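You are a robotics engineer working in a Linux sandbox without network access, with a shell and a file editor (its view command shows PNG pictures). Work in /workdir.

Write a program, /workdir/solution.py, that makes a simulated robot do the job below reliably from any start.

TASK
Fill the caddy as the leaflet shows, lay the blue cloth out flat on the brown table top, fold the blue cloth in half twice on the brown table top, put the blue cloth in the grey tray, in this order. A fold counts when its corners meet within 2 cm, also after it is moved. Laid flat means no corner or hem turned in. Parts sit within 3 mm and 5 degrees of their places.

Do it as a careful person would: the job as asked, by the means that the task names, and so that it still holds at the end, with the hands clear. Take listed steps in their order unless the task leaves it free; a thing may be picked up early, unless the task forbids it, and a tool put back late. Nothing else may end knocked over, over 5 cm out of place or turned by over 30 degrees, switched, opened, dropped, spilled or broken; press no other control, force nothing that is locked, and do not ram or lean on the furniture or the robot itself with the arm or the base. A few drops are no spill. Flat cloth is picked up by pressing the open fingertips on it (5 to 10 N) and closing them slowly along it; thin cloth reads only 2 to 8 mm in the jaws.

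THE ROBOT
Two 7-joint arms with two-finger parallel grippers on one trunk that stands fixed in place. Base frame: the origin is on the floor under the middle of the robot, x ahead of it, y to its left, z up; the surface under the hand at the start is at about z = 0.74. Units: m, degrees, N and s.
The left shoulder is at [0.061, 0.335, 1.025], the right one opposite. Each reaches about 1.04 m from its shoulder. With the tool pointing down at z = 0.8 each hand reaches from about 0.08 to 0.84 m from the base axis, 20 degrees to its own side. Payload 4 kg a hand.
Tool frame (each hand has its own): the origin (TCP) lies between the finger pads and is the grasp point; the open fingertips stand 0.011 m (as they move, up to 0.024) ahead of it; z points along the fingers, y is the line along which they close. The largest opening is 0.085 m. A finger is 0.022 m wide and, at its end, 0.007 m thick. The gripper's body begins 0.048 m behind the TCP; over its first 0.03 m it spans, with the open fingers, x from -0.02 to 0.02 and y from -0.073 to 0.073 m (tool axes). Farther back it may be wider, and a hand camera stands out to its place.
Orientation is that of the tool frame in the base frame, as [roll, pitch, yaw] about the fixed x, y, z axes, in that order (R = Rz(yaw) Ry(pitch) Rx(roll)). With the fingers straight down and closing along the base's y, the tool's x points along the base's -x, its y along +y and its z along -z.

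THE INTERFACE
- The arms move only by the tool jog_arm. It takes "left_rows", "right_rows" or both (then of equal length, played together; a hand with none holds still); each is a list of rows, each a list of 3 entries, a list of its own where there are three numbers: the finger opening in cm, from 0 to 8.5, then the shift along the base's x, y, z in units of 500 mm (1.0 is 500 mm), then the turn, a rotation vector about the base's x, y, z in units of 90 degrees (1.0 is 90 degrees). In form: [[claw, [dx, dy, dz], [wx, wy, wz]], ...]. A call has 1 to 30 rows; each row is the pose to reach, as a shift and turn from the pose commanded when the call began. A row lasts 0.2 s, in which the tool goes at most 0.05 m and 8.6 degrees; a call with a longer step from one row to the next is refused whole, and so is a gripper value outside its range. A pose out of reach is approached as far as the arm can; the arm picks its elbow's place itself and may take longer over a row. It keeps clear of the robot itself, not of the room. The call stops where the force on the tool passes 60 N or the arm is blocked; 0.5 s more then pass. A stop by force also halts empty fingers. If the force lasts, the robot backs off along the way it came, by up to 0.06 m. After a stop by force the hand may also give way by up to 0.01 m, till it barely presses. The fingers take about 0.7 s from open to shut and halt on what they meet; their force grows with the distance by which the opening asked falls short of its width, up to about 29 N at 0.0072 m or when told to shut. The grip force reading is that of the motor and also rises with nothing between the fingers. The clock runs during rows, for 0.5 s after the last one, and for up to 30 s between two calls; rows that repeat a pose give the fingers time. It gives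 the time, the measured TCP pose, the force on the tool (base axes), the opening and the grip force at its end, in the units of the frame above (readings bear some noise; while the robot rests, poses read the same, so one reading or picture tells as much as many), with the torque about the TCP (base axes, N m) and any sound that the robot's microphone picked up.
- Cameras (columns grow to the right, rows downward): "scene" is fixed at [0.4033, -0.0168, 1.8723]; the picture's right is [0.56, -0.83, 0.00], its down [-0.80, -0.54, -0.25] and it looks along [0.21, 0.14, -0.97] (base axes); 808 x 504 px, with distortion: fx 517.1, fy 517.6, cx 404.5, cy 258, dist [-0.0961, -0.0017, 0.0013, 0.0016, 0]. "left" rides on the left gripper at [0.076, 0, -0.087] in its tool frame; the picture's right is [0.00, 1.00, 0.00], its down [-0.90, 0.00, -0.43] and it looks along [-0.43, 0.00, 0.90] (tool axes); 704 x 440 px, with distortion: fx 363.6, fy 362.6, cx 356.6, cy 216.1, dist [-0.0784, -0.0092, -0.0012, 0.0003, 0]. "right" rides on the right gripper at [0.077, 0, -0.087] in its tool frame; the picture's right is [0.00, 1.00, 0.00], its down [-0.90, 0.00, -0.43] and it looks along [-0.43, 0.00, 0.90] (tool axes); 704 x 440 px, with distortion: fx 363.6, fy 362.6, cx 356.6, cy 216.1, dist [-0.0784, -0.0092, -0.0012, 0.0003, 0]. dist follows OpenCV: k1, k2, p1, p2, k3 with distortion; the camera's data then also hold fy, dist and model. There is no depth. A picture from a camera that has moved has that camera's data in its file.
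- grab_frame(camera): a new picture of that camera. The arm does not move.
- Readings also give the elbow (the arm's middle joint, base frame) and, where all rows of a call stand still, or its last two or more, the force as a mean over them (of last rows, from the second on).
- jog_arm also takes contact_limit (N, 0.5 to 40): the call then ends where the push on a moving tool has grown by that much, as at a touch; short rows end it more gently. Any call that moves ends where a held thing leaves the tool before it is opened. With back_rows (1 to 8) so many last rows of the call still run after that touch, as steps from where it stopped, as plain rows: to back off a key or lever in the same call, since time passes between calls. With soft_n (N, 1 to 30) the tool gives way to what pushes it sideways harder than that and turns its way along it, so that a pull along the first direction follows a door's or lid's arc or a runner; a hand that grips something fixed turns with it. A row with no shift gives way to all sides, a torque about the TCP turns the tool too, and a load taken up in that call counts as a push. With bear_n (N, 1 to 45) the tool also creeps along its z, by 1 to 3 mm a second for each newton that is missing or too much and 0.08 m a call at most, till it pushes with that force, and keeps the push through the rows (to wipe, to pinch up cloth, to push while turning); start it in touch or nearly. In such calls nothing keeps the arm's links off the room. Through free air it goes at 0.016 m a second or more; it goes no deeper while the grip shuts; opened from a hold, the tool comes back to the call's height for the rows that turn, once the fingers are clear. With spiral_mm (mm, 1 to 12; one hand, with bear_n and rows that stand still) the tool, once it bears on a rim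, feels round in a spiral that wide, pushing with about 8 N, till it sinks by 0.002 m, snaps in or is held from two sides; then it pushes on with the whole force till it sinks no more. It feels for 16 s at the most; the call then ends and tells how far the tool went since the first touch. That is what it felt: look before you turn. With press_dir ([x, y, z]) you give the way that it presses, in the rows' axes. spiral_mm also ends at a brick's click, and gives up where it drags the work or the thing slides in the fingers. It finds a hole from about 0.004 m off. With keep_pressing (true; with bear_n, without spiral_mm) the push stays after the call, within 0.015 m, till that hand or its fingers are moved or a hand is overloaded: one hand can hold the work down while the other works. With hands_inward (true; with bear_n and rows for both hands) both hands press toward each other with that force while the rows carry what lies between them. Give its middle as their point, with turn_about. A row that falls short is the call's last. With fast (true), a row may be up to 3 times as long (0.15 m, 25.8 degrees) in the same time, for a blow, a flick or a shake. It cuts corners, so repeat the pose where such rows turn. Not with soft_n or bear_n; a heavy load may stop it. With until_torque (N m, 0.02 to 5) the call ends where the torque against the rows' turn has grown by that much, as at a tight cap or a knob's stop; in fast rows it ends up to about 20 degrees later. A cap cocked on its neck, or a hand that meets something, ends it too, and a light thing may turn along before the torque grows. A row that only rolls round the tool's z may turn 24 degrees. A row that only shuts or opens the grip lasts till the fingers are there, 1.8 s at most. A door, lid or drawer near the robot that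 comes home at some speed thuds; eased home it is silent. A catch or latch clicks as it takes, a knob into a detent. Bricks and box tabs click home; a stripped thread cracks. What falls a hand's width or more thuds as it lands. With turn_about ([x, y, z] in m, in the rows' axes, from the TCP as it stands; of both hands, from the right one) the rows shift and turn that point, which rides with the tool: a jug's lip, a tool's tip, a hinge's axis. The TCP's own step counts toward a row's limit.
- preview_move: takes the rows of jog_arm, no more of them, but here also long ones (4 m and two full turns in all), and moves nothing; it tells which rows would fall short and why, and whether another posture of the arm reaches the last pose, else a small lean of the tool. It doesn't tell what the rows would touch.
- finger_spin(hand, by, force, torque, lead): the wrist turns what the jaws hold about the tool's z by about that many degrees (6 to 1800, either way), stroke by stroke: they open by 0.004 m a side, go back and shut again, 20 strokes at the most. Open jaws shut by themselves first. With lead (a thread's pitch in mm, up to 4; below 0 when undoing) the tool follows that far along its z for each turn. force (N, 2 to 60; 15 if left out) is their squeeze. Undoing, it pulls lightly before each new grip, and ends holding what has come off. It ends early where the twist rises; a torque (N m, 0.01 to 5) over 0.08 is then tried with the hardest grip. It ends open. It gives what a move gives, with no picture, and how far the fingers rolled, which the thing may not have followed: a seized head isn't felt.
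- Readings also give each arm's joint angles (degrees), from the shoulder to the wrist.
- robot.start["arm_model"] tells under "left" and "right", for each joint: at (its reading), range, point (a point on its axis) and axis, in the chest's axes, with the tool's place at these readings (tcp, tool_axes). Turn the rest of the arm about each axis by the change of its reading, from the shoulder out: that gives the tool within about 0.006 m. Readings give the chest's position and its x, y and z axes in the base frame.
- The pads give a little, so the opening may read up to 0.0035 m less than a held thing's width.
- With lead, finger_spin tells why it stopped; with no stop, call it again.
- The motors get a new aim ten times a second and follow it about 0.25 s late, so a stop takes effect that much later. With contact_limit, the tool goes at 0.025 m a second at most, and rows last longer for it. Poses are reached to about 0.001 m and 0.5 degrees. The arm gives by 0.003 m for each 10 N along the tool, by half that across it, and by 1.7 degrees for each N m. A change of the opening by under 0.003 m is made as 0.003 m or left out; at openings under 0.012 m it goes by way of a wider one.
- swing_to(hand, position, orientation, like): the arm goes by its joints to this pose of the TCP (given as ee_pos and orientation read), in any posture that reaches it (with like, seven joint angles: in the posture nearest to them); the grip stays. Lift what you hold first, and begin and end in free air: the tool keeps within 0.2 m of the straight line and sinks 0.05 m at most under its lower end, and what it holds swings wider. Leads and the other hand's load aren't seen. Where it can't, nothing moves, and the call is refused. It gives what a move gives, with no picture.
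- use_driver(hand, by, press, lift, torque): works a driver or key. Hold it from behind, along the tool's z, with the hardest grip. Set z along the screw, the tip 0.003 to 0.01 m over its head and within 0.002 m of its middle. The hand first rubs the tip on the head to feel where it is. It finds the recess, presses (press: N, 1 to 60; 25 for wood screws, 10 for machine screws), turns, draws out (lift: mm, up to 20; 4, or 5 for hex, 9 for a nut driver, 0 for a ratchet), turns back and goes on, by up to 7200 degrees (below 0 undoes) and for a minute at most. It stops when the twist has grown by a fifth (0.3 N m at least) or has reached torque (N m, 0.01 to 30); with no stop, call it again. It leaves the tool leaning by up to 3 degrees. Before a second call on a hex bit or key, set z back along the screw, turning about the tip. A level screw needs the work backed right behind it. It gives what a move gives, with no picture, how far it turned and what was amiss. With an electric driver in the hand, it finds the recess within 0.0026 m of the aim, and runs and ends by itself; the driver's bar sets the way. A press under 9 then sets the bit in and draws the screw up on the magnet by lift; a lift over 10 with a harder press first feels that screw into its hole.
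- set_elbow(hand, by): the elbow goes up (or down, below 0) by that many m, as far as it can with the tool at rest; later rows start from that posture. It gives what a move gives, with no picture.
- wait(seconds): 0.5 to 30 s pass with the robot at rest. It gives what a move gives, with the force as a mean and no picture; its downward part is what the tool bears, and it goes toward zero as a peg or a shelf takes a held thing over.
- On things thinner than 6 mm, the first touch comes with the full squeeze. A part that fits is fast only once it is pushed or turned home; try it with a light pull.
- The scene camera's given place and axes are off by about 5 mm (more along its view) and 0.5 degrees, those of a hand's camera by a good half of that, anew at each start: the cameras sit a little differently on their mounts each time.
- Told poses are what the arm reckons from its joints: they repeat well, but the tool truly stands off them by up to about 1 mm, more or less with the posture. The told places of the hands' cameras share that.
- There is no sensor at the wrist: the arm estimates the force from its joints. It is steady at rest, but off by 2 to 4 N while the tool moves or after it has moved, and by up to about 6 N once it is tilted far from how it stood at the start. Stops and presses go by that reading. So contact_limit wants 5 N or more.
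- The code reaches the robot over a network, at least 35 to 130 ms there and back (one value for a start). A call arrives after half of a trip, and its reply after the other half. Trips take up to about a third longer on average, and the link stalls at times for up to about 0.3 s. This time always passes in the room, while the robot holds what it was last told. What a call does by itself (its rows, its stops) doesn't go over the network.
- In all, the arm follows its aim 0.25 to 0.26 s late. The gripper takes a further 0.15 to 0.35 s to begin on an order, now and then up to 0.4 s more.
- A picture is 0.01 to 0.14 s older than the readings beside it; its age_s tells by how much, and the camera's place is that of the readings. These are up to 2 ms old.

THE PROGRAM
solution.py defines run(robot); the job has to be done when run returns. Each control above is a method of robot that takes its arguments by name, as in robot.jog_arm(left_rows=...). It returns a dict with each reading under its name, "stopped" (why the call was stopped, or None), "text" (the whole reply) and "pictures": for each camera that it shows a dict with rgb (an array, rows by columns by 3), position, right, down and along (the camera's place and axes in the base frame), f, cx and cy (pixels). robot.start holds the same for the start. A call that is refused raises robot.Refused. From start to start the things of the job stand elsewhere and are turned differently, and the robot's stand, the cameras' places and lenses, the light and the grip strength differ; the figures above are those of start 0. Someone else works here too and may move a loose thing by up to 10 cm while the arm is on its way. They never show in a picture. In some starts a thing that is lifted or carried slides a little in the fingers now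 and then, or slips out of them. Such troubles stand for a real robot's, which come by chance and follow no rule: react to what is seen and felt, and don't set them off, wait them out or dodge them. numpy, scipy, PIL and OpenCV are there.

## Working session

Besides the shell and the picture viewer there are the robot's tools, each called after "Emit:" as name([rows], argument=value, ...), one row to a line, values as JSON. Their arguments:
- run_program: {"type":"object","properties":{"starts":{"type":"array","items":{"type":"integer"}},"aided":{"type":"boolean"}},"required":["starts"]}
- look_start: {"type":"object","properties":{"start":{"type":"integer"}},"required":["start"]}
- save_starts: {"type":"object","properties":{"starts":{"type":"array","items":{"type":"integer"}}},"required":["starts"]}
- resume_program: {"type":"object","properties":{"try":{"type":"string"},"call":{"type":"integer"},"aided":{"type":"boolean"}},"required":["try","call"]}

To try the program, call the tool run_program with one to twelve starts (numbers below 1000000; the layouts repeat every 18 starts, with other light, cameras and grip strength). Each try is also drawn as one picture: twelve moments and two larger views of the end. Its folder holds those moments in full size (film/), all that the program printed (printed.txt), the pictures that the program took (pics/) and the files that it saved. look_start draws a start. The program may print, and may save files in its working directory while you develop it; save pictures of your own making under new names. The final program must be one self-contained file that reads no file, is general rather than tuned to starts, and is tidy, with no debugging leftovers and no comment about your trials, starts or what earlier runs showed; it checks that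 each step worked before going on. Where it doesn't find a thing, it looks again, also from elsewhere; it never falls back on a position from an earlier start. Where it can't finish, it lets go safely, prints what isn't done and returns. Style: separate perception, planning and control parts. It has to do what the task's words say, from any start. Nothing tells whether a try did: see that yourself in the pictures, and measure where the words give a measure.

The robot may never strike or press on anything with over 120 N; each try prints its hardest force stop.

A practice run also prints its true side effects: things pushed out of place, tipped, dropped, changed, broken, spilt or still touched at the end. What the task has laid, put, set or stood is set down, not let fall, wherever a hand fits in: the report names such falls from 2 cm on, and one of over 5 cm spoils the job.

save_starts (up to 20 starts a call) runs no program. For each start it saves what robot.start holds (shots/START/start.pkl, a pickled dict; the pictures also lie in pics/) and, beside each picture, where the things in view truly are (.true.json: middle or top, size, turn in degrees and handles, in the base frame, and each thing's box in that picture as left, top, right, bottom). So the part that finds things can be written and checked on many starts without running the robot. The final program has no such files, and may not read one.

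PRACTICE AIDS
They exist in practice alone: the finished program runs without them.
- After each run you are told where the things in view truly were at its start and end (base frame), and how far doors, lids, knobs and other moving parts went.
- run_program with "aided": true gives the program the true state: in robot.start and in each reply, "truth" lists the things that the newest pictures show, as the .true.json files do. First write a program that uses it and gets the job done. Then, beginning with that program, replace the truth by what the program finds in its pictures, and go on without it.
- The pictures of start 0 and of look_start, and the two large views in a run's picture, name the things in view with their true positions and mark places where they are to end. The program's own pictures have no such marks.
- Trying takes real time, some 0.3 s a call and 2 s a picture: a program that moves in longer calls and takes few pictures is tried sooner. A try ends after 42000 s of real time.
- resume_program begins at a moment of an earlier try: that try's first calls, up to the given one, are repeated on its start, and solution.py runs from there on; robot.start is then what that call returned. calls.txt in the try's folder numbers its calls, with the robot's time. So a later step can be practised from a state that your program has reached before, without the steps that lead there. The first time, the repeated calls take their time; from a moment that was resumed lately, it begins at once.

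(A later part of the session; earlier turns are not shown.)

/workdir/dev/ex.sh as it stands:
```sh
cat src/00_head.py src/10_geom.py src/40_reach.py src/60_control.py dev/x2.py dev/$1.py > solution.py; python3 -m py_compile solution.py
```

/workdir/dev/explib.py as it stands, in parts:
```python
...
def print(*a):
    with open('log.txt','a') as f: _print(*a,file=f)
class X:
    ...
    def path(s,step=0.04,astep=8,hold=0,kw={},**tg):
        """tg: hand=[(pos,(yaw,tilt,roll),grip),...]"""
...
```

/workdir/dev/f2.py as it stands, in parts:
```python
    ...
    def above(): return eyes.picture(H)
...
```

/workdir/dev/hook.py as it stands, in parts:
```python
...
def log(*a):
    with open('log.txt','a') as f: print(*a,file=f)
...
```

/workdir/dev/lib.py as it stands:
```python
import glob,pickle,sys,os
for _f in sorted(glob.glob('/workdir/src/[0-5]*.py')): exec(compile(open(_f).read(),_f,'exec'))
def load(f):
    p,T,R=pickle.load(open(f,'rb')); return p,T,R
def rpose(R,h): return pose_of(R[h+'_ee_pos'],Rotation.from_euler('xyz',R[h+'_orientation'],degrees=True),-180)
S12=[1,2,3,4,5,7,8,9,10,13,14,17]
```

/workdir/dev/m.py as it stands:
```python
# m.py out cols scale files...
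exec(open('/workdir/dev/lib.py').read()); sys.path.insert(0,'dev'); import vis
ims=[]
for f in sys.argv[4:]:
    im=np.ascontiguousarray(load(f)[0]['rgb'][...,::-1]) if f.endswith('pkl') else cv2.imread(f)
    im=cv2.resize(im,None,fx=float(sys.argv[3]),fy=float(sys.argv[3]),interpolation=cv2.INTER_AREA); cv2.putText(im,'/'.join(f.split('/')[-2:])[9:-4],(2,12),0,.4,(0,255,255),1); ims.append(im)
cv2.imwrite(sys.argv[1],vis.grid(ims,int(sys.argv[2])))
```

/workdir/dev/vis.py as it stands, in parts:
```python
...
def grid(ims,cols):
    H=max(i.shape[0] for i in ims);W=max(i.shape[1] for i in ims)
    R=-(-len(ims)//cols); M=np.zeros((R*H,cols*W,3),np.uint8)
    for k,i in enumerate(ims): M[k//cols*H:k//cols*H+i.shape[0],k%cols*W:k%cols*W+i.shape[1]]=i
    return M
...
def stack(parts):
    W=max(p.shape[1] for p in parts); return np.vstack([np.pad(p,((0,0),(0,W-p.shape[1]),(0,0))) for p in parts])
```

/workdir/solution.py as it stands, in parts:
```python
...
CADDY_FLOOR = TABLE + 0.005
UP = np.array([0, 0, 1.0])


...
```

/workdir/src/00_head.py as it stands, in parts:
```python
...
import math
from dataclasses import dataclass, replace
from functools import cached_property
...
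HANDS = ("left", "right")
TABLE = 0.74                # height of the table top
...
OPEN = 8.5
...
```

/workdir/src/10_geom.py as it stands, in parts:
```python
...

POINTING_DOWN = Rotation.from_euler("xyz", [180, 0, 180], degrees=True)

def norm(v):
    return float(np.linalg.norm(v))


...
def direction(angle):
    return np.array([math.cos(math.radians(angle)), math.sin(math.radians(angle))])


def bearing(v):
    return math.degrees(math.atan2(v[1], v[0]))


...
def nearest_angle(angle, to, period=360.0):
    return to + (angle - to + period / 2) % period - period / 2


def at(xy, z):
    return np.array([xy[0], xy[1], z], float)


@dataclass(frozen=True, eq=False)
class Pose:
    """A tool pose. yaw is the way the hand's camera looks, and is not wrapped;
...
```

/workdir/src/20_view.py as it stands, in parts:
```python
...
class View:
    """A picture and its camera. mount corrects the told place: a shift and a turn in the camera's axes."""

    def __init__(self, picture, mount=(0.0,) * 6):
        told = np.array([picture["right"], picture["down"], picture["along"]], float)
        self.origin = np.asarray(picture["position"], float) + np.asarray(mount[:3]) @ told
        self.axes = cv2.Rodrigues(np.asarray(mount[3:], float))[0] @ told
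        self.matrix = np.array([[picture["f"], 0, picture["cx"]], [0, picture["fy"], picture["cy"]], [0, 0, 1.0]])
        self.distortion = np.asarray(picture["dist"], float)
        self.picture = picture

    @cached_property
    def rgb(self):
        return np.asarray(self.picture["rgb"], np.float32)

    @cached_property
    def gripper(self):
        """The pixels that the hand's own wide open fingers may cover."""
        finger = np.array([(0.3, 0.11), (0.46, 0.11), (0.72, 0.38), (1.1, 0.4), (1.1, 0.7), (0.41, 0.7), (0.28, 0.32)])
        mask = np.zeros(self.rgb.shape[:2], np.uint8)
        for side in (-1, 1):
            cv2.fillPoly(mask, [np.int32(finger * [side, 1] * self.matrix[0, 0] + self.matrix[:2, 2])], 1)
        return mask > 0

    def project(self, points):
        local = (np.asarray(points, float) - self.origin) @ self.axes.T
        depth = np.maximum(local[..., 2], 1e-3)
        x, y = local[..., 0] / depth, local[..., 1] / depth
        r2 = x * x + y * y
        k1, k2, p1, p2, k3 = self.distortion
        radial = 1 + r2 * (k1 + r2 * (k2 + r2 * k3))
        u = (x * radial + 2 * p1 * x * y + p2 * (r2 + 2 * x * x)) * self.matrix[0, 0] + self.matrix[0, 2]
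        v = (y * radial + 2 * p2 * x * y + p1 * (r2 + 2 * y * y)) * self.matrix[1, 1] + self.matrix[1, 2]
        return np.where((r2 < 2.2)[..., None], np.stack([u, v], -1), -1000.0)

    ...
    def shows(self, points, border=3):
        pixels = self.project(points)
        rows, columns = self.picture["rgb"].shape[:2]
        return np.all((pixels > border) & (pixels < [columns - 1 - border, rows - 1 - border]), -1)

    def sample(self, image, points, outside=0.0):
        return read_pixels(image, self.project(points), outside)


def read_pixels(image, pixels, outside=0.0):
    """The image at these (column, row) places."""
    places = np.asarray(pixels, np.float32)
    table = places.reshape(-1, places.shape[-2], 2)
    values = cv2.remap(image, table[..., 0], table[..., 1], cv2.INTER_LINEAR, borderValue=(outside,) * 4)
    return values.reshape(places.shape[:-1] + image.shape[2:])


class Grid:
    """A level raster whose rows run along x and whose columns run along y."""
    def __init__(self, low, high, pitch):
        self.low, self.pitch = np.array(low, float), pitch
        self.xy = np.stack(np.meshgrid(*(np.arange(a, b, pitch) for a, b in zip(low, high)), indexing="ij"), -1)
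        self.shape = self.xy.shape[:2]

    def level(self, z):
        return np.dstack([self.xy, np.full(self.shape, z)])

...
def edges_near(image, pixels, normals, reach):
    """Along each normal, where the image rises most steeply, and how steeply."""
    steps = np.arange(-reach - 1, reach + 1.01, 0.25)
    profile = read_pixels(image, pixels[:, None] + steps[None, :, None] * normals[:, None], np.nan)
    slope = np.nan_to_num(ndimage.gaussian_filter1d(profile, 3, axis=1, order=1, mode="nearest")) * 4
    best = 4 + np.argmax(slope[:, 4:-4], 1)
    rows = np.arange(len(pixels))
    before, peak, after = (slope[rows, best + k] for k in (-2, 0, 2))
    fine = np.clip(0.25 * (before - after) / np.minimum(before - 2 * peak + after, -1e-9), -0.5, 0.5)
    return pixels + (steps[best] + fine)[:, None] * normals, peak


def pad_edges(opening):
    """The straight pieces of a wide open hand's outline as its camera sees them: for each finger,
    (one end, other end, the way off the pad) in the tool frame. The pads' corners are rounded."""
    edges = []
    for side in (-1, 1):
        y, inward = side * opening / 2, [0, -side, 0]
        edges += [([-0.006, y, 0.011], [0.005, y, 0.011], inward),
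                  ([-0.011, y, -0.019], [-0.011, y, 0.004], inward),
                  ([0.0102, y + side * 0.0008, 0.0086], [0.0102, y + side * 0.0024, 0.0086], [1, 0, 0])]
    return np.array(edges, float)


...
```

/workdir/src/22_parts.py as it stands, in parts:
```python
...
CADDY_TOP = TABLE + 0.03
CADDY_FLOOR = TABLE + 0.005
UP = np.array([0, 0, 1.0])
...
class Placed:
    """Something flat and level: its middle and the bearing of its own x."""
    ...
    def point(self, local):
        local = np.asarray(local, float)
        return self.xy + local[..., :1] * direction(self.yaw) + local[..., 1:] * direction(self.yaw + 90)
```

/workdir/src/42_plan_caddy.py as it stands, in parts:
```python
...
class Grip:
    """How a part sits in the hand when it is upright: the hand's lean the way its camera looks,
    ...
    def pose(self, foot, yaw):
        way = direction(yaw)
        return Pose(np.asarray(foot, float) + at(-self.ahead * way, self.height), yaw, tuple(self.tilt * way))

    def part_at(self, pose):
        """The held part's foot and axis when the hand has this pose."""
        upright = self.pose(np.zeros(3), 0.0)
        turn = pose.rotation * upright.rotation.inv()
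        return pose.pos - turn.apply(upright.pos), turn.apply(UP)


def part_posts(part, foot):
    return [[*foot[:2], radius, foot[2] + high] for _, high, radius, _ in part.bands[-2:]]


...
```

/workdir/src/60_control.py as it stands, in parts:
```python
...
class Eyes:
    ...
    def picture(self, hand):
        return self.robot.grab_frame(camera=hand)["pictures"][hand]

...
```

View /workdir/tmp/a.png

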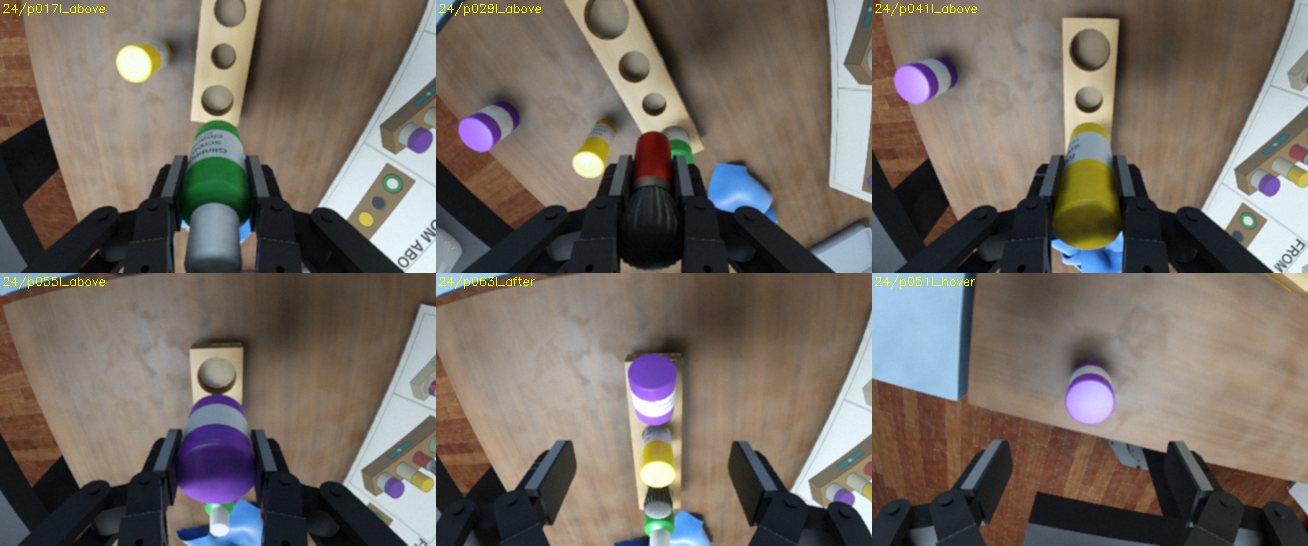

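```bash
cd /workdir && sed -i 's/^CADDY_FLOOR = TABLE + 0.005/CADDY_FLOOR = TABLE + 0.008/' src/22_parts.py
cat >> dev/lib.py <<'E'
import re,json
def mounts(d):
    M={h:np.zeros(6) for h in HANDS}
    for l in open(d+'/log.txt'):
        m=re.match(r'mount (\w+) \[(.*)\]',l)
        if m: M[m[1]]=np.array(m[2].split(),float)/1000
    return M
def vw(f):
    p,T,R=load(f); return View(p,mounts(os.path.dirname(f))['left' if os.path.basename(f)[4]=='l' else 'right']),T,R
D18=[f'runs/016_start{s}' for s in(1,3,7,9,10,14)]+[f'runs/017_start{s}' for s in(18,20,22,23,24,26,29,30,31,33,34,35)]
def survey(d):
    L=[vw(f) for f in sorted(glob.glob(d+'/p*survey.pkl'))[:6]]; return [l[0] for l in L],L[-1][1]
np.set_printoptions(precision=2,suppress=True,linewidth=170)
E
cat > dev/t9.py <<'E'
exec(open('/workdir/dev/lib.py').read())
for d in D18:
    V,T=survey(d); tb=T['brown table top']['top']; e=tb[0]-.395; yt=tb[1]; c=T['cleaning caddy']; C=Placed(np.array(c['centre'][:2]),c['yaw']); t=T['cloth tray']; Tr=Placed(np.array(t['top'][:2]),t['yaw'])
    g=Grid([e+.02,yt-.15],[e+.4,yt+.7],.01)
    S=dict(cad=np.array([at(C.point([x,y]),.77) for x in np.linspace(-.09,.09,9) for y in(-.024,.024)]),tray=np.array([at(Tr.point([x,y]),.744) for x in(-.07,0,.07) for y in(-.07,0,.07)]),
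      floor=np.array([[e-k,y,.74] for k in(.01,.02) for y in np.linspace(-.55,.55,40)]),edge=np.array([[e+k,y,.74] for k in(.01,.02) for y in np.linspace(-.55,.4,40)]))
    out={k:[] for k in S}; meds=[]; dev=[]
    for v in V:
        def smp(P):
            P=P.reshape(-1,3); ok=v.shows(P)&(v.sample(v.gripper.astype(np.float32),P)<.1); return v.sample(v.rgb,P)[ok]
        s=smp(g.level(.74)); med=np.median(s,0); meds.append(med)
        m2=np.median(v.rgb[~v.gripper],0); dev.append(np.log(m2/med))
        for k,P in S.items(): out[k]+=list(np.log((smp(P)+1)/med))
    f=lambda a:np.c_[np.array(a)[:,1],np.array(a)[:,0]-np.array(a)[:,1],np.array(a)[:,1]-np.array(a)[:,2]]
    print(d[-2:],np.round(meds[0]).astype(int),np.round(meds[4]).astype(int),np.round(meds[1]).astype(int),*[f"{k[0]}{np.median(f(o),0)}" for k,o in out.items()],'img',abs(f(dev)).max(0))
E
python3 dev/t9.py
```

```text
t1 [128 114  95] [124 118 117] [155 142 127] c[0.46 0.   0.13] t[ 0.44 -0.18 -0.14] f[-0.66  0.28  0.19] e[0.01 0.04 0.05] img [0.22 0.1  0.14]
t3 [168 144 123] [148 128 109] [131 118 107] c[ 0.46 -0.02  0.14] t[ 0.46 -0.24 -0.22] f[-0.95  0.09 -0.07] e[-0.01  0.02  0.02] img [0.21 0.07 0.05]
t7 [153 137 115] [128 120 108] [158 138 121] c[ 0.37 -0.03  0.12] t[ 0.5  -0.22 -0.18] f[-0.52  0.25  0.15] e[ 0.09 -0.01 -0.  ] img [0.13 0.11 0.08]
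t9 [148 127 103] [128 113  96] [128 120 107] c[ 0.49 -0.02  0.09] t[ 0.49 -0.21 -0.2 ] f[-0.95  0.12 -0.06] e[0.04 0.02 0.02] img [0.17 0.08 0.06]
10 [151 134 114] [144 133 124] [134 118 102] c[ 0.39 -0.02  0.14] t[ 0.51 -0.21 -0.2 ] f[-0.69  0.15  0.04] e[0.01 0.01 0.01] img [0.18 0.07 0.08]
14 [144 123 103] [123 112 105] [132 113  95] c[ 0.44 -0.05  0.08] t[ 0.48 -0.21 -0.18] f[-0.69  0.28  0.19] e[0.02 0.01 0.02] img [0.17 0.07 0.07]
18 [165 145 120] [153 136 117] [126 105  87] c[ 0.26 -0.01  0.15] t[ 0.45 -0.24 -0.23] f[-0.96  0.06 -0.05] e[0.01 0.01 0.  ] img [0.22 0.07 0.09]
20 [151 126 102] [140 127 111] [136 123 112] c[ 0.43 -0.01  0.11] t[ 0.47 -0.2  -0.19] f[-0.77  0.16  0.04] e[0.06 0.01 0.01] img [0.19 0.07 0.08]
22 [140 119  98] [129 112  94] [166 140 120] c[ 0.46 -0.04  0.13] t[ 0.43 -0.24 -0.21] f[-0.87  0.1  -0.03] e[0.02 0.02 0.02] img [0.17 0.06 0.07]
23 [180 145 120] [156 131 124] [164 144 125] c[ 0.42 -0.05  0.17] t[ 0.49 -0.21 -0.14] f[-0.59  0.27  0.17] e[0.07 0.   0.01] img [0.15 0.05 0.07]
24 [138 124 106] [120 108  97] [164 140 119] c[ 0.41 -0.03  0.1 ] t[ 0.43 -0.24 -0.21] f[-0.99  0.07 -0.07] e[0.01 0.01 0.01] img [0.2  0.06 0.06]
26 [127 112  93] [146 137 132] [134 117  99] c[ 0.36 -0.    0.17] t[ 0.48 -0.21 -0.2 ] f[-0.89  0.08 -0.03] e[0.03 0.03 0.04] img [0.19 0.07 0.15]
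29 [135 117 100] [103  88  72] [135 120 103] c[ 0.46 -0.04  0.07] t[ 0.4  -0.24 -0.22] f[-0.7   0.16  0.01] e[ 0.06 -0.   -0.02] img [0.2  0.07 0.08]
30 [134 117 101] [145 132 120] [138 120 107] c[ 0.4  -0.01  0.13] t[ 0.52 -0.21 -0.19] f[-0.73  0.14 -0.02] e[ 0.03  0.   -0.  ] img [0.12 0.06 0.05]
31 [137 118  92] [130 119 100] [149 126 105] c[0.34 0.   0.16] t[ 0.46 -0.19 -0.19] f[-1.03  0.05 -0.02] e[0.02 0.04 0.04] img [0.22 0.08 0.08]
33 [141 123 103] [122 106  92] [153 135 118] c[ 0.41 -0.02  0.15] t[ 0.43 -0.23 -0.2 ] f[-0.77  0.16  0.03] e[0.02 0.01 0.01] img [0.18 0.09 0.07]
34 [136 114  93] [163 140 121] [150 128 109] c[ 0.43 -0.02  0.16] t[ 0.48 -0.24 -0.2 ] f[-0.93  0.   -0.05] e[-0.    0.02  0.03] img [0.19 0.07 0.07]
35 [138 125 109] [162 153 151] [174 157 139] c[0.31 0.03 0.18] t[ 0.41 -0.17 -0.1 ] f[-0.66  0.25  0.17] e[0.04 0.02 0.04] img [0.18 0.04 0.04]
```

```bash
cd /workdir && python3 - <<'E'
import re
p='src/20_view.py'; s=open(p).read()
s=s.replace('''    def project(self, points):''','''    @cached_property
    def tones(self):
        """Lightness, redness and yellowness against the brown of the table, which fills most of a picture."""
        red, green, blue = np.log(cv2.GaussianBlur(self.rgb, (0, 0), 0.8) + 4).transpose(2, 0, 1)
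        tones = np.dstack([green, red - green, green - blue])
        brown = (red > green) & (red < green + 0.3) & (green > blue) & ~self.gripper
        return tones - np.median(tones[brown if brown.any() else ~self.gripper], 0)

    def project(self, points):''')
s=s.replace('''        return read_pixels(image, self.project(points), outside)

''','''        return read_pixels(image, self.project(points), outside)

    def seen(self, image, points):
        """As sample, with nan where the picture ends or the fingers are in the way."""
        return self.sample(np.where(self.gripper, np.nan, image).astype(np.float32), points, np.nan)

''')
s=s.replace('''    """Along each normal, where the image rises most steeply, and how steeply."""''','''    """Along each normal, where a grey image rises or a colour image changes most steeply, and how steeply."""''')
s=s.replace('''mode="nearest")) * 4
''','''mode="nearest")) * 4
    if slope.ndim == 3:
        slope = np.linalg.norm(slope, axis=2)
''')
s=s.replace('''def pad_edges(opening):''','''def fit_edges(views, model, start, spread, reaches, hidden=None):
    """Moves a model till its edges lie on the pictures'. model(values, view) gives points on its edges
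    and the edges' directions; spread is how far the values may be off. Returns the values and the
    share of the points in sight that found their edge."""
    start, spread = np.asarray(start, float), np.asarray(spread, float)
    hidden = hidden or [view.gripper for view in views]
    images = [np.sqrt(view.rgb + 8) for view in views]
    steps, share = np.zeros(len(start)), 0.0
    for reach in reaches:
        matches, sought = [], 0
        for view, image, mask in zip(views, images, hidden):
            points, tangents = model(start + steps * spread, view)
            pixels = view.project(points)
            normals = (view.project(points + 0.001 * tangents) - pixels)[:, ::-1] * [1, -1]
            normals /= np.maximum(np.linalg.norm(normals, axis=1, keepdims=True), 1e-9)
            open_to_view = np.flatnonzero(view.shows(points, 6) & (read_pixels(np.float32(mask), pixels) < 0.1))
            if len(open_to_view):
                found, steepness = edges_near(image, pixels[open_to_view], normals[open_to_view], reach)
                clear = steepness > 0.22
                matches.append((view, open_to_view[clear], found[clear], normals[open_to_view[clear]]))
                sought += len(open_to_view)
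        if sum(len(match[1]) for match in matches) < 16:
            return start, 0.0

        def misfit(trial):
            return np.concatenate([np.sum((view.project(model(start + trial * spread, view)[0][which]) - found) * normals, 1)
                                   for view, which, found, normals in matches] + [0.5 * trial])

        fit = least_squares(misfit, steps, loss="cauchy", f_scale=max(0.7, reach / 5), max_nfev=12)
        steps, share = fit.x, np.sum(np.abs(fit.fun[:-len(start)]) < 1.2) / sought
    return start + steps * spread, float(share)


def mean_of(layers):
    """The mean over the first axis of what is not nan, and 0 where all is."""
    return np.nansum(layers, 0) / np.maximum(np.sum(~np.isnan(layers), 0), 1)


def best_match(grid, evidence, pattern, reach, yaws):
    """The score, place and yaw at which a pattern fits a raster of values from -1 to 1 best.
    pattern(x, y) is 1 where they should be high, -1 where low and 0 elsewhere."""
    steps = np.arange(-round(reach / grid.pitch), round(reach / grid.pitch) + 1) * grid.pitch
    around = np.stack(np.meshgrid(steps, steps, indexing="ij"), -1)
    best = (-math.inf, None, None)
    for yaw in yaws:
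        kernel = pattern(around @ direction(yaw), around @ direction(yaw + 90))
        kernel = np.where(kernel > 0, 0.5 / np.sum(kernel > 0), kernel * 0.5 / np.sum(kernel < 0))
        score = cv2.filter2D(np.float32(evidence), -1, np.float32(kernel), borderType=cv2.BORDER_CONSTANT)
        cell = np.unravel_index(np.argmax(score), score.shape)
        best = max(best, (float(score[cell]), grid.xy[cell], float(yaw)), key=lambda option: option[0])
    return best


def pad_edges(opening):''')
open(p,'w').write(s)
p='src/10_geom.py'; s=open(p).read()
s=s.replace('''@dataclass(frozen=True, eq=False)
class Pose:''','''def ramp(values, low, high):
    """0 at low, 1 at high, and no more or less beyond them."""
    return np.clip((values - low) / (high - low), 0, 1)


@dataclass(frozen=True, eq=False)
class Placed:
    """Something flat and level: its middle and the bearing of its own x."""
    xy: np.ndarray
    yaw: float

    def point(self, local):
        return self.xy + self.way(local)

    def way(self, local):
        return np.asarray(local, float) @ np.array([direction(self.yaw), direction(self.yaw + 90)])

    def local(self, xy):
        return (np.asarray(xy, float) - self.xy) @ np.array([direction(self.yaw), direction(self.yaw + 90)]).T


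@dataclass(frozen=True, eq=False)
class Pose:''')
s=s.replace('''def at(xy, z):
    return np.array([xy[0], xy[1], z], float)''','''def at(xy, z):
    xy = np.asarray(xy, float)[..., :2]
    return np.concatenate([xy, np.full(xy.shape[:-1] + (1,), z)], -1)''')
s=s.replace('POINTING_DOWN = ','UP = np.array([0, 0, 1.0])\nPOINTING_DOWN = ',1)
open(p,'w').write(s)
E
cat > src/22_parts.py <<'E'
# ---------------------------------------------------------------- perception: the caddy and its parts

@dataclass(frozen=True)
class Part:
    """A round part. paint is the range of its hue and its least saturation; bands are its
    (low, high, radius, painted) stretches from the foot up; place is where the leaflet puts it,
    measured along the caddy from its middle, and hole is the radius of the hole there."""
    name: str
    paint: tuple
    bands: tuple
    hold_at: float
    place: float
    hole: float

    @property
    def radius(self):
        return self.bands[0][2]

    @property
    def height(self):
        return self.bands[-1][1]


PARTS = (
    Part("screen cleaner", (100, 160, 0.3), ((0, 0.016, 0.017, 1), (0.016, 0.049, 0.017, 0), (0.049, 0.07, 0.017, 1),
                                             (0.08, 0.102, 0.0105, 0)), 0.058, -0.074, 0.018),
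    Part("dusting brush", (-15, 12, 0.55), ((0, 0.055, 0.012, 1), (0.078, 0.086, 0.014, 0)), 0.048, -0.0262, 0.013),
    Part("swab tube", (44, 68, 0.55), ((0, 0.017, 0.0147, 1), (0.017, 0.051, 0.0147, 0), (0.051, 0.084, 0.0147, 1)),
         0.056, 0.0176, 0.0155),
    Part("putty tub", (252, 310, 0.25), ((0, 0.017, 0.0203, 1), (0.017, 0.041, 0.0203, 0), (0.041, 0.058, 0.0203, 1)),
         0.047, 0.0703, 0.021),
)
CADDY_SIZE = np.array([0.204, 0.056])
CADDY_TOP = TABLE + 0.03
CADDY_FLOOR = TABLE + 0.008


@dataclass(frozen=True, eq=False)
class Stance:
    """Where a part's foot is, and the way from it to its top."""
    foot: np.ndarray
    axis: np.ndarray = field(default_factory=lambda: UP)

    @property
    def upright(self):
        return self.axis[2] > 0.9


def paint_pixels(view, part):
    low, high, least = part.paint
    rgb = cv2.GaussianBlur(view.rgb, (0, 0), 0.8)
    hue = cv2.cvtColor(rgb, cv2.COLOR_RGB2HSV)[..., 0]
    off = np.abs((hue - (low + high) / 2 + 180) % 360 - 180) - (high - low) / 2
    return ramp(off, 2, -2) * ramp(np.ptp(rgb, axis=2) / (rgb.max(2) + 10), least - 0.05, least + 0.05)


def facing(view, feet, axes):
    """Across a part's axis: the way toward the camera, the way sideways, and how squarely it is seen."""
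    toward = view.origin - feet - 0.04 * axes
    front = toward - np.sum(toward * axes, -1, keepdims=True) * axes
    length = np.maximum(np.linalg.norm(front, axis=-1, keepdims=True), 1e-6)
    return front / length, np.cross(axes, front / length), length[..., 0] / np.linalg.norm(toward, axis=-1)


def stance_scores(views, paints, part, feet, axes):
    """For each stance: how much more paint shows on the part's painted bands than on its bare ones and beside it."""
    probes = [(h, r * math.cos(turn), r * math.sin(turn), painted) for low, high, r, painted in part.bands
              for h in np.linspace(low + 0.005, high - 0.005, 1 + round((high - low) / 0.01)) for turn in (-0.7, 0, 0.7)]
    probes += [((low + high) / 2, 0, side * (r + 0.007), 0) for low, high, r, _ in part.bands for side in (-1, -1.2, 1, 1.2)]
    probes += [(-0.012, part.radius, side, 0) for side in (-0.005, 0, 0.005)]
    probes = np.array(probes)
    painted = probes[:, 3] > 0
    total, weight = np.zeros(len(feet)), np.full(len(feet), 0.1)
    for view, paint in zip(views, paints):
        front, side, squarely = facing(view, feet, axes)
        seen = view.seen(paint, feet[:, None] + probes[:, :3] @ np.stack([axes, front, side], 1))
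        counts = squarely ** 2 * np.mean(~np.isnan(seen), 1) ** 2
        total += counts * (mean_of(seen[:, painted].T) - mean_of(seen[:, ~painted].T))
        weight += counts
    return total / (weight - 0.09)


def part_edges(part, stance, view):
    """Points on a part's outline and on the rims of its bands, with the edges' directions."""
    front, side, _ = facing(view, stance.foot, stance.axis)
    toward = view.origin - stance.foot
    points, tangents = [], []
    for low, high, radius, _ in part.bands:
        graze = math.acos(min(1.0, radius / max(toward @ front, 1e-6)))
        for height in np.linspace(low + 0.003, high - 0.003, round((high - low) / 0.004)):
            points += [[height, radius * math.cos(graze), way * radius * math.sin(graze)] for way in (-1, 1)]
            tangents += [[1, 0, 0]] * 2
    rims = [(low, radius, np.linspace(-1.1, 1.1, 14)) for low, _, radius, _ in part.bands if radius == part.radius]
    for height, radius, turns in rims + [(*part.bands[-1][1:3], np.linspace(-3.05, 3.05, 32))]:
        points += [[height, radius * math.cos(turn), radius * math.sin(turn)] for turn in turns]
        tangents += [[0, -math.sin(turn), math.cos(turn)] for turn in turns]
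    frame = np.array([stance.axis, front, side])
    return stance.foot + np.array(points) @ frame, np.array(tangents) @ frame


def find_part(views, part, grid, lying_too=False):
    """The part's stance on the table within this raster, or None."""
    paints = [paint_pixels(view, part) for view in views]
    low, high = max((band[:2] for band in part.bands if band[3]), key=lambda band: band[1] - band[0])
    middle = (low + high) / 2
    feet, axes = [], []
    for axis in [UP] + [at(direction(yaw), 0) for yaw in range(0, 360, 15) if lying_too]:
        centres = grid.level(TABLE + (middle if axis[2] else part.radius))
        if axis[2] or axis[0] == 1:
            votes = mean_of(np.array([view.seen(paint, centres) for view, paint in zip(views, paints)]))
            likely = np.argsort(-votes.ravel())[:min(900, np.sum(votes > 0.3))]
        feet += list(centres.reshape(-1, 3)[likely] - middle * axis)
        axes += [axis] * len(likely)
    if not feet:
        return None
    scores = stance_scores(views, paints, part, np.array(feet), np.array(axes))
    best = int(np.argmax(scores))
    return Stance(feet[best], axes[best]) if scores[best] > 0.45 else None


def refine_part(views, part, stance):
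    """The stance fitted to the part's edges, and how well it fits."""
    def stance_of(values):
        return Stance(at(values, stance.foot[2]), stance.axis if stance.upright else at(direction(values[2]), 0))

    start = [*stance.foot[:2], bearing(stance.axis)]
    values, share = fit_edges(views, lambda v, view: part_edges(part, stance_of(v), view), start, [0.004, 0.004, 8], (9, 4, 2))
    return stance_of(values), share


def covered_by(view, standing):
    """The pixels that the fingers and these (part, stance) pairs may hide."""
    mask = np.uint8(view.gripper)
    for part, stance in standing:
        points, _ = part_edges(part, stance, view)
        if view.shows(points, -200).all():
            cv2.fillConvexPoly(mask, cv2.convexHull(np.int32(view.project(points))), 1)
    return ndimage.binary_dilation(mask, iterations=4)


def box_edges(size, count, corner=0.008):
    """Points along a rectangle's sides, short of its corners, and the sides' directions."""
    points, tangents = [], []
    for along in (0, 1):
        for step, side in itertools.product(np.linspace(-1, 1, count[along]), (-1, 1)):
            points.append(np.roll([step * (size[along] / 2 - corner), side * size[1 - along] / 2], along))
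            tangents.append(np.roll([1.0, 0.0], along))
    return np.array(points), np.array(tangents)


def fit_flat(views, edges, z, guess, reaches, hidden=None):
    """A level outline at the height z, fitted from a guess, and how well it fits."""
    def model(values, _):
        placed = Placed(values[:2], values[2])
        return at(placed.point(edges[0]), z), at(placed.way(edges[1]), 0)

    values, share = fit_edges(views, model, [*guess.xy, guess.yaw], [0.005, 0.005, 3], reaches, hidden)
    return Placed(values[:2], float(values[2])), share


def refine_caddy(views, guess, standing=()):
    ring = np.array([direction(turn) for turn in range(0, 360, 10)])
    sides = box_edges(CADDY_SIZE, (30, 10))
    edges = (np.vstack([sides[0], *([part.place, 0] + part.hole * ring for part in PARTS)]),
             np.vstack([sides[1], *[ring[:, ::-1] * [-1, 1]] * len(PARTS)]))
    return fit_flat(views, edges, CADDY_TOP, guess, (9, 4, 2), [covered_by(view, standing) for view in views])


def find_caddy(views, grid, standing=(), like=None):
    """The caddy within this raster, or None. like is a yaw that it is known to be near."""
    def pattern(x, y):
        outside = np.maximum(np.abs(x) - CADDY_SIZE[0] / 2, np.abs(y) - CADDY_SIZE[1] / 2)
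        in_hole = np.any([np.hypot(x - part.place, y) < part.hole for part in PARTS], 0)
        return np.where(outside < 0, np.where(in_hole, -1, 1), np.where(outside < 0.012, -1, 0))

    tan = [np.minimum(ramp(v.tones[..., 0] + 2 * v.tones[..., 2], 0.2, 0.5), ramp(v.tones[..., 0], 0, 0.2)) for v in views]
    evidence = mean_of(np.array([2 * view.seen(image, grid.level(CADDY_TOP)) - 1 for view, image in zip(views, tan)]))
    score, xy, yaw = best_match(grid, evidence, pattern, 0.125, range(0, 180, 3))
    yaws = (yaw, yaw + 180) if like is None else (nearest_angle(yaw, like, 180),)
    caddy, share = max((refine_caddy(views, Placed(xy, turn), standing) for turn in yaws), key=lambda fit: fit[1])
    return caddy if score > 0.2 and share > 0.55 else None
E
sed -i 's/from dataclasses import dataclass, replace/from dataclasses import dataclass, field, replace/' src/00_head.py
cat > dev/t10.py <<'E'
exec(open('/workdir/dev/lib.py').read()); import time
g=Grid([0.2,-0.1],[0.95,0.75],0.003)
for d in D18:
    V,T=survey(d); V=V[0::2]; t0=time.time(); c=T['cleaning caddy']; C=find_caddy(V,g); o=[d[-2:]]
    o.append('NO' if C is None else f"{(C.xy-c['centre'][:2])*1e3} {nearest_angle(C.yaw-c['yaw'],0):.1f} {refine_caddy(V,C)[1]:.2f} {time.time()-t0:.1f}s")
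    for p in PARTS:
        s=find_part(V,p,g,True); 
        if s is None: o.append('| NO'); continue
        sc=stance_scores(V,[paint_pixels(v,p) for v in V],p,s.foot[None],s.axis[None])[0]
        o.append(f"| {norm(s.foot[:2]-T[p.name]['centre'][:2])*1e3:.0f} {sc:.2f} {'' if s.upright else 'LYING'}")
    print(*o,f'{time.time()-t0:.1f}s')
E
python3 dev/t10.py
```

```text
t1 [1.07 2.49] -0.4 0.95 0.4s | 3 0.59  | NO | NO | 2 0.97  1.6s
t3 [-1.14  2.48] -0.5 0.84 0.4s | 1 0.96  | 2 0.89  | 4 0.70  | 2 0.93  1.7s
t7 [-1.46 -2.5 ] 0.2 0.98 0.3s | 4 0.96  | 4 0.80  | 7 0.48  | 4 0.94  1.7s
t9 [-1.05  2.81] -0.3 0.72 0.4s | 1 0.92  | 1 0.91  | 6 0.74  | 2 0.66  1.7s
10 [-0.29  0.63] 0.7 0.96 0.3s | 1 0.88  | 1 0.75  | NO | NO 1.4s
14 [-2.41  0.16] 0.2 1.00 0.3s | 4 0.89  | 4 0.84  | NO | 2 0.93  1.5s
18 [-1.75  1.96] -0.0 1.00 0.3s | 3 0.95  | 3 0.88  | NO | NO 1.3s
20 [-2.31  0.74] -0.0 0.99 0.3s | 1 0.70  | 4 0.91  | NO | 2 0.98  1.6s
22 [-2.4  -1.06] -0.5 0.96 0.3s | 4 0.82  | 2 0.92  | NO | 2 0.86  1.5s
23 [0.9  1.72] -0.5 0.91 0.3s | 2 0.54  | 2 0.92  | NO | 0 0.90  1.7s
24 [-3.02  2.32] 0.0 0.86 0.3s | 4 0.87  | 5 0.71  | NO | 2 0.88  1.5s
26 [0.23 0.49] 0.0 1.00 0.3s | 3 0.89  | 2 0.88  | NO | 3 0.74  1.5s
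29 [-1.3   1.45] -0.1 0.94 0.3s | 1 0.90  | 2 0.90  | 3 0.82  | 0 0.91  1.7s
30 [-1.61  2.33] 0.4 0.98 0.3s | 2 0.67  | 2 0.62  | NO | 5 0.68  1.6s
31 [-1.65  2.28] -0.5 0.98 0.3s | 3 0.93  | 4 0.71  | NO | 6 0.58  1.6s
33 [-0.98  0.82] -0.5 0.98 0.3s | 2 0.94  | 2 0.80  | 3 0.75  | 3 0.85  1.7s
34 [0.31 0.83] -0.4 0.99 0.3s | 1 0.88  | 5 0.50  | 5 0.59  | 11 0.45 LYING 1.7s
35 [-1.24  1.72] -0.4 0.84 0.3s | 2 0.97  | NO | 6 0.47  | 1 0.84  1.5s
```

```bash
cd /workdir && cat > dev/t11.py <<'E'
exec(open('/workdir/dev/lib.py').read()); sys.path.insert(0,'dev'); import vis
ims=[]
for di,pi in ((0,1),(0,2),(4,2),(4,3),(6,2),(6,3),(17,1),(9,2)):
    V,T=survey(D18[di]); p=PARTS[pi]; c=np.array(T[p.name]['centre'])
    for v in V[0::2]:
        q=v.project(c).astype(int); cr=lambda im:cv2.resize(cv2.getRectSubPix(np.float32(im),(80,80),tuple(map(float,q))),None,fx=1.3,fy=1.3).astype(np.uint8)
        m=paint_pixels(v,p)*255; ims+=[cr(np.ascontiguousarray(v.rgb[...,::-1])),cr(np.dstack([m,m,np.maximum(m,v.gripper*120)]))] if v.shows(c) else [np.zeros((104,104,3),np.uint8)]*2
cv2.imwrite('tmp/a.png',vis.grid(ims,12))
E
python3 dev/t11.py
```

```text
(no output)
```

View /workdir/tmp/a.png

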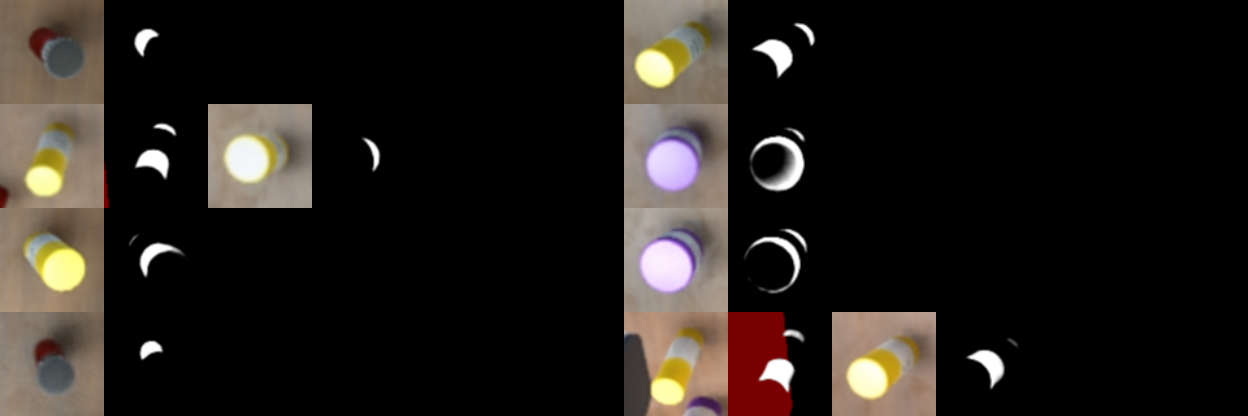

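```bash
cd /workdir && python3 - <<'E'
p='src/22_parts.py'; s=open(p).read()
s=s.replace('(44, 68, 0.55)','(45, 70, 0.42)').replace('(252, 310, 0.25)','(252, 315, 0.15)')
old=s[s.index('def find_part('):s.index('def refine_part(')]
new='''def find_part(views, part, grid):
    """The stance, upright or lying, of the part on the table within this raster, or None."""
    paints = [paint_pixels(view, part) for view in views]
    hazes = [cv2.GaussianBlur(paint, (0, 0), 7) for paint in paints]
    middle = np.mean(max((band[:2] for band in part.bands if band[3]), key=lambda band: band[1] - band[0]))
    feet, axes = [], []
    for height, ways in ((middle, [UP]), (part.radius, [at(direction(yaw), 0) for yaw in range(0, 360, 15)])):
        centres = grid.level(TABLE + height)
        votes = mean_of(np.array([view.seen(haze, centres) for view, haze in zip(views, hazes)])).ravel()
        likely = centres.reshape(-1, 3)[np.argsort(-votes)[:min(1500 if len(ways) == 1 else 500, np.sum(votes > 0.04))]]
        feet += [foot for axis in ways for foot in likely - middle * axis]
        axes += [axis for axis in ways for _ in likely]
    if not feet:
        return None
    feet, axes = np.array(feet), np.array(axes)
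    scores = stance_scores(views, paints, part, feet, axes) + 0.12 * axes[:, 2]
    best = int(np.argmax(scores))
    return Stance(feet[best], axes[best]) if scores[best] > 0.55 else None


'''
s=s.replace(old,new); open(p,'w').write(s)
E
sed -i 's/find_part(V,p,g,True)/find_part(V,p,g)/' dev/t10.py; python3 dev/t10.py
```

```text
t1 [1.07 2.49] -0.4 0.95 0.3s | 1 0.85  | 3 0.63  | 1 0.96  | 2 0.98  1.7s
t3 [-1.14  2.48] -0.5 0.84 0.3s | 1 0.96  | 2 0.89  | 1 0.96  | 2 0.96  1.7s
t7 [-1.46 -2.5 ] 0.2 0.98 0.3s | 4 0.96  | 4 0.80  | 4 0.96  | 4 0.95  1.7s
t9 [-1.05  2.81] -0.3 0.72 0.3s | 1 0.92  | 1 0.91  | 4 0.84  | 1 0.93  1.7s
10 [-0.29  0.63] 0.7 0.96 0.3s | 1 0.88  | 3 0.82  | 1 0.83  | 1 0.65  1.7s
14 [-2.41  0.16] 0.2 1.00 0.3s | 4 0.89  | 4 0.84  | 3 0.85  | 2 0.95  1.7s
18 [-1.75  1.96] -0.0 1.00 0.3s | 3 0.95  | 3 0.88  | 3 0.59  | 2 0.80  1.7s
20 [-2.31  0.74] -0.0 0.99 0.3s | 2 0.82  | 4 0.91  | 3 0.64  | 2 0.98  1.9s
22 [-2.4  -1.06] -0.5 0.96 0.3s | 4 0.82  | 2 0.92  | 2 0.83  | 2 0.89  1.7s
23 [0.9  1.72] -0.5 0.91 0.3s | 3 0.87  | 2 0.92  | 1 0.47  | 0 0.93  1.8s
24 [-3.02  2.32] 0.0 0.86 0.3s | 4 0.87  | 3 0.81  | 3 0.83  | 2 0.92  1.7s
26 [0.23 0.49] 0.0 1.00 0.3s | 3 0.89  | 2 0.88  | 2 0.73  | 1 0.85  1.7s
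29 [-1.3   1.45] -0.1 0.94 0.3s | 1 0.90  | 2 0.90  | 2 0.85  | 0 0.97  1.7s
30 [-1.61  2.33] 0.4 0.98 0.3s | 1 0.73  | 2 0.62  | 2 0.84  | 3 0.95  1.7s
31 [-1.65  2.28] -0.5 0.98 0.3s | 3 0.93  | 1 0.74  | 1 0.78  | 3 0.88  1.7s
33 [-0.98  0.82] -0.5 0.98 0.3s | 2 0.94  | 1 0.86  | 2 0.91  | 0 0.88  1.7s
34 [0.31 0.83] -0.4 0.99 0.3s | 3 0.95  | 1 0.83  | 1 0.97  | 1 0.64  1.7s
35 [-1.24  1.72] -0.4 0.84 0.3s | 2 0.97  | 1 0.55  | 2 0.83  | 2 0.89  1.8s
```

```bash
cd /workdir && python3 - <<'E'
p='src/20_view.py'; s=open(p).read()
s=s.replace('def __init__(self, picture, mount=(0.0,) * 6):','def __init__(self, picture, mount=(0.0,) * 6, opening=OPEN / 100):')
s=s.replace('        self.picture = picture\n','        self.picture, self.opening = picture, opening\n')
old=s[s.index('        """The pixels that the hand\'s own wide open'):s.index('        mask = np.zeros(self.rgb.shape[:2], np.uint8)')]
s=s.replace(old,'''        """The pixels that the hand's own fingers may cover."""
        wide = np.array([(0.3, 0.11), (0.46, 0.11), (0.72, 0.38), (1.1, 0.4), (1.1, 0.7), (0.41, 0.7), (0.28, 0.32)])
        shut = np.array([(-0.01, 0.04), (0.11, 0.04), (0.24, 0.22), (0.85, 0.45), (0.85, 0.7), (-0.01, 0.7), (-0.01, 0.3)])
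        finger = shut + (wide - shut) * self.opening / (OPEN / 100)
''')
open(p,'w').write(s)
p='src/42_plan_caddy.py'; s=open(p).read()
g=s[s.index('@dataclass(frozen=True)\nclass Grip'):s.index('def part_posts')]
s=s.replace(g,''); open(p,'w').write(s)
g=g.replace('''        """The held part's foot and axis when the hand has this pose."""
''','').replace('def part_at(','def stance(').replace('return pose.pos - turn.apply(upright.pos), turn.apply(UP)','return Stance(pose.pos - turn.apply(upright.pos), turn.apply(UP))')
p='src/22_parts.py'; s=open(p).read()
s=s.replace('def paint_pixels(',g+'def paint_pixels(')
s=s.replace('def covered_by(','''def refine_grip(view, part, pose, grip):
    """How the part really sits in the fingers, and how well that fits. It may have slid or swung in them."""
    def model(values, _):
        return part_edges(part, Grip(*values).stance(pose), view)

    best = (grip, 0.0)
    for slid, swung in sorted(itertools.product((0, 0.007, 0.014, -0.007), (0, -12, 12)), key=lambda o: abs(o[0]) + abs(o[1])):
        start = [grip.tilt + swung, grip.ahead, grip.height + slid]
        values, share = fit_edges([view], model, start, [3, 0.002, 0.004], (14, 6, 3))
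        best = max(best, (Grip(*values), share - 0.05 * bool(slid or swung)), key=lambda fit: fit[1])
        if best[1] > 0.7:
            break
    return best


def covered_by(''')
open(p,'w').write(s)
s=open('dev/lib.py').read()
s=s.replace("return View(p,mounts(os.path.dirname(f))['left' if os.path.basename(f)[4]=='l' else 'right']),T,R","h='left' if os.path.basename(f)[4]=='l' else 'right'; return View(p,mounts(os.path.dirname(f))[h],R[h+'_opening']),T,R")
open('dev/lib.py','w').write(s)
E
cat > dev/t12.py <<'E'
exec(open('/workdir/dev/lib.py').read()); sys.path.insert(0,'dev'); import vis
ims=[]; H=(.060,.050,.062,.052)
for d in ('runs/017_start22','runs/017_start30'):
  for f,p,h in zip(sorted(glob.glob(d+'/p*above.pkl')),PARTS,H):
    v,T,R=vw(f); pose=rpose(R,'left'); g,sh=refine_grip(v,p,pose,Grip(0,0,h)); print(p.name,round(g.tilt,1),round(g.ahead*1e3,1),round((g.height-h)*1e3,1),round(sh,2))
    im=v.rgb[...,::-1].copy(); im=255*(im/255)**.6; e=v.gripper^ndimage.binary_erosion(v.gripper); im[e]=(0,0,255); im=cv2.resize(im[150:440,270:440].astype(np.uint8),None,fx=1.8,fy=1.8)
    for q in v.project(part_edges(p,Grip(0,0,h).stance(pose),v)[0]): cv2.circle(im,(int((q[0]-270+.5)*1.8),int((q[1]-150+.5)*1.8)),1,(255,255,0),-1)
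    ims.append(im)
cv2.imwrite('tmp/a.png',vis.grid(ims,4))
E
python3 dev/t12.py
```

```text
screen cleaner -0.4 -1.2 -4.8 0.77
dusting brush -11.2 -6.5 7.9 0.52
swab tube -12.7 -11.9 -26.8 0.59
putty tub 0.2 1.9 2.3 0.64
screen cleaner -2.0 -6.1 -14.5 0.45
dusting brush -5.2 -6.1 -9.3 0.52
swab tube 1.6 2.4 2.7 0.39
putty tub 0.6 1.7 2.3 0.45
```

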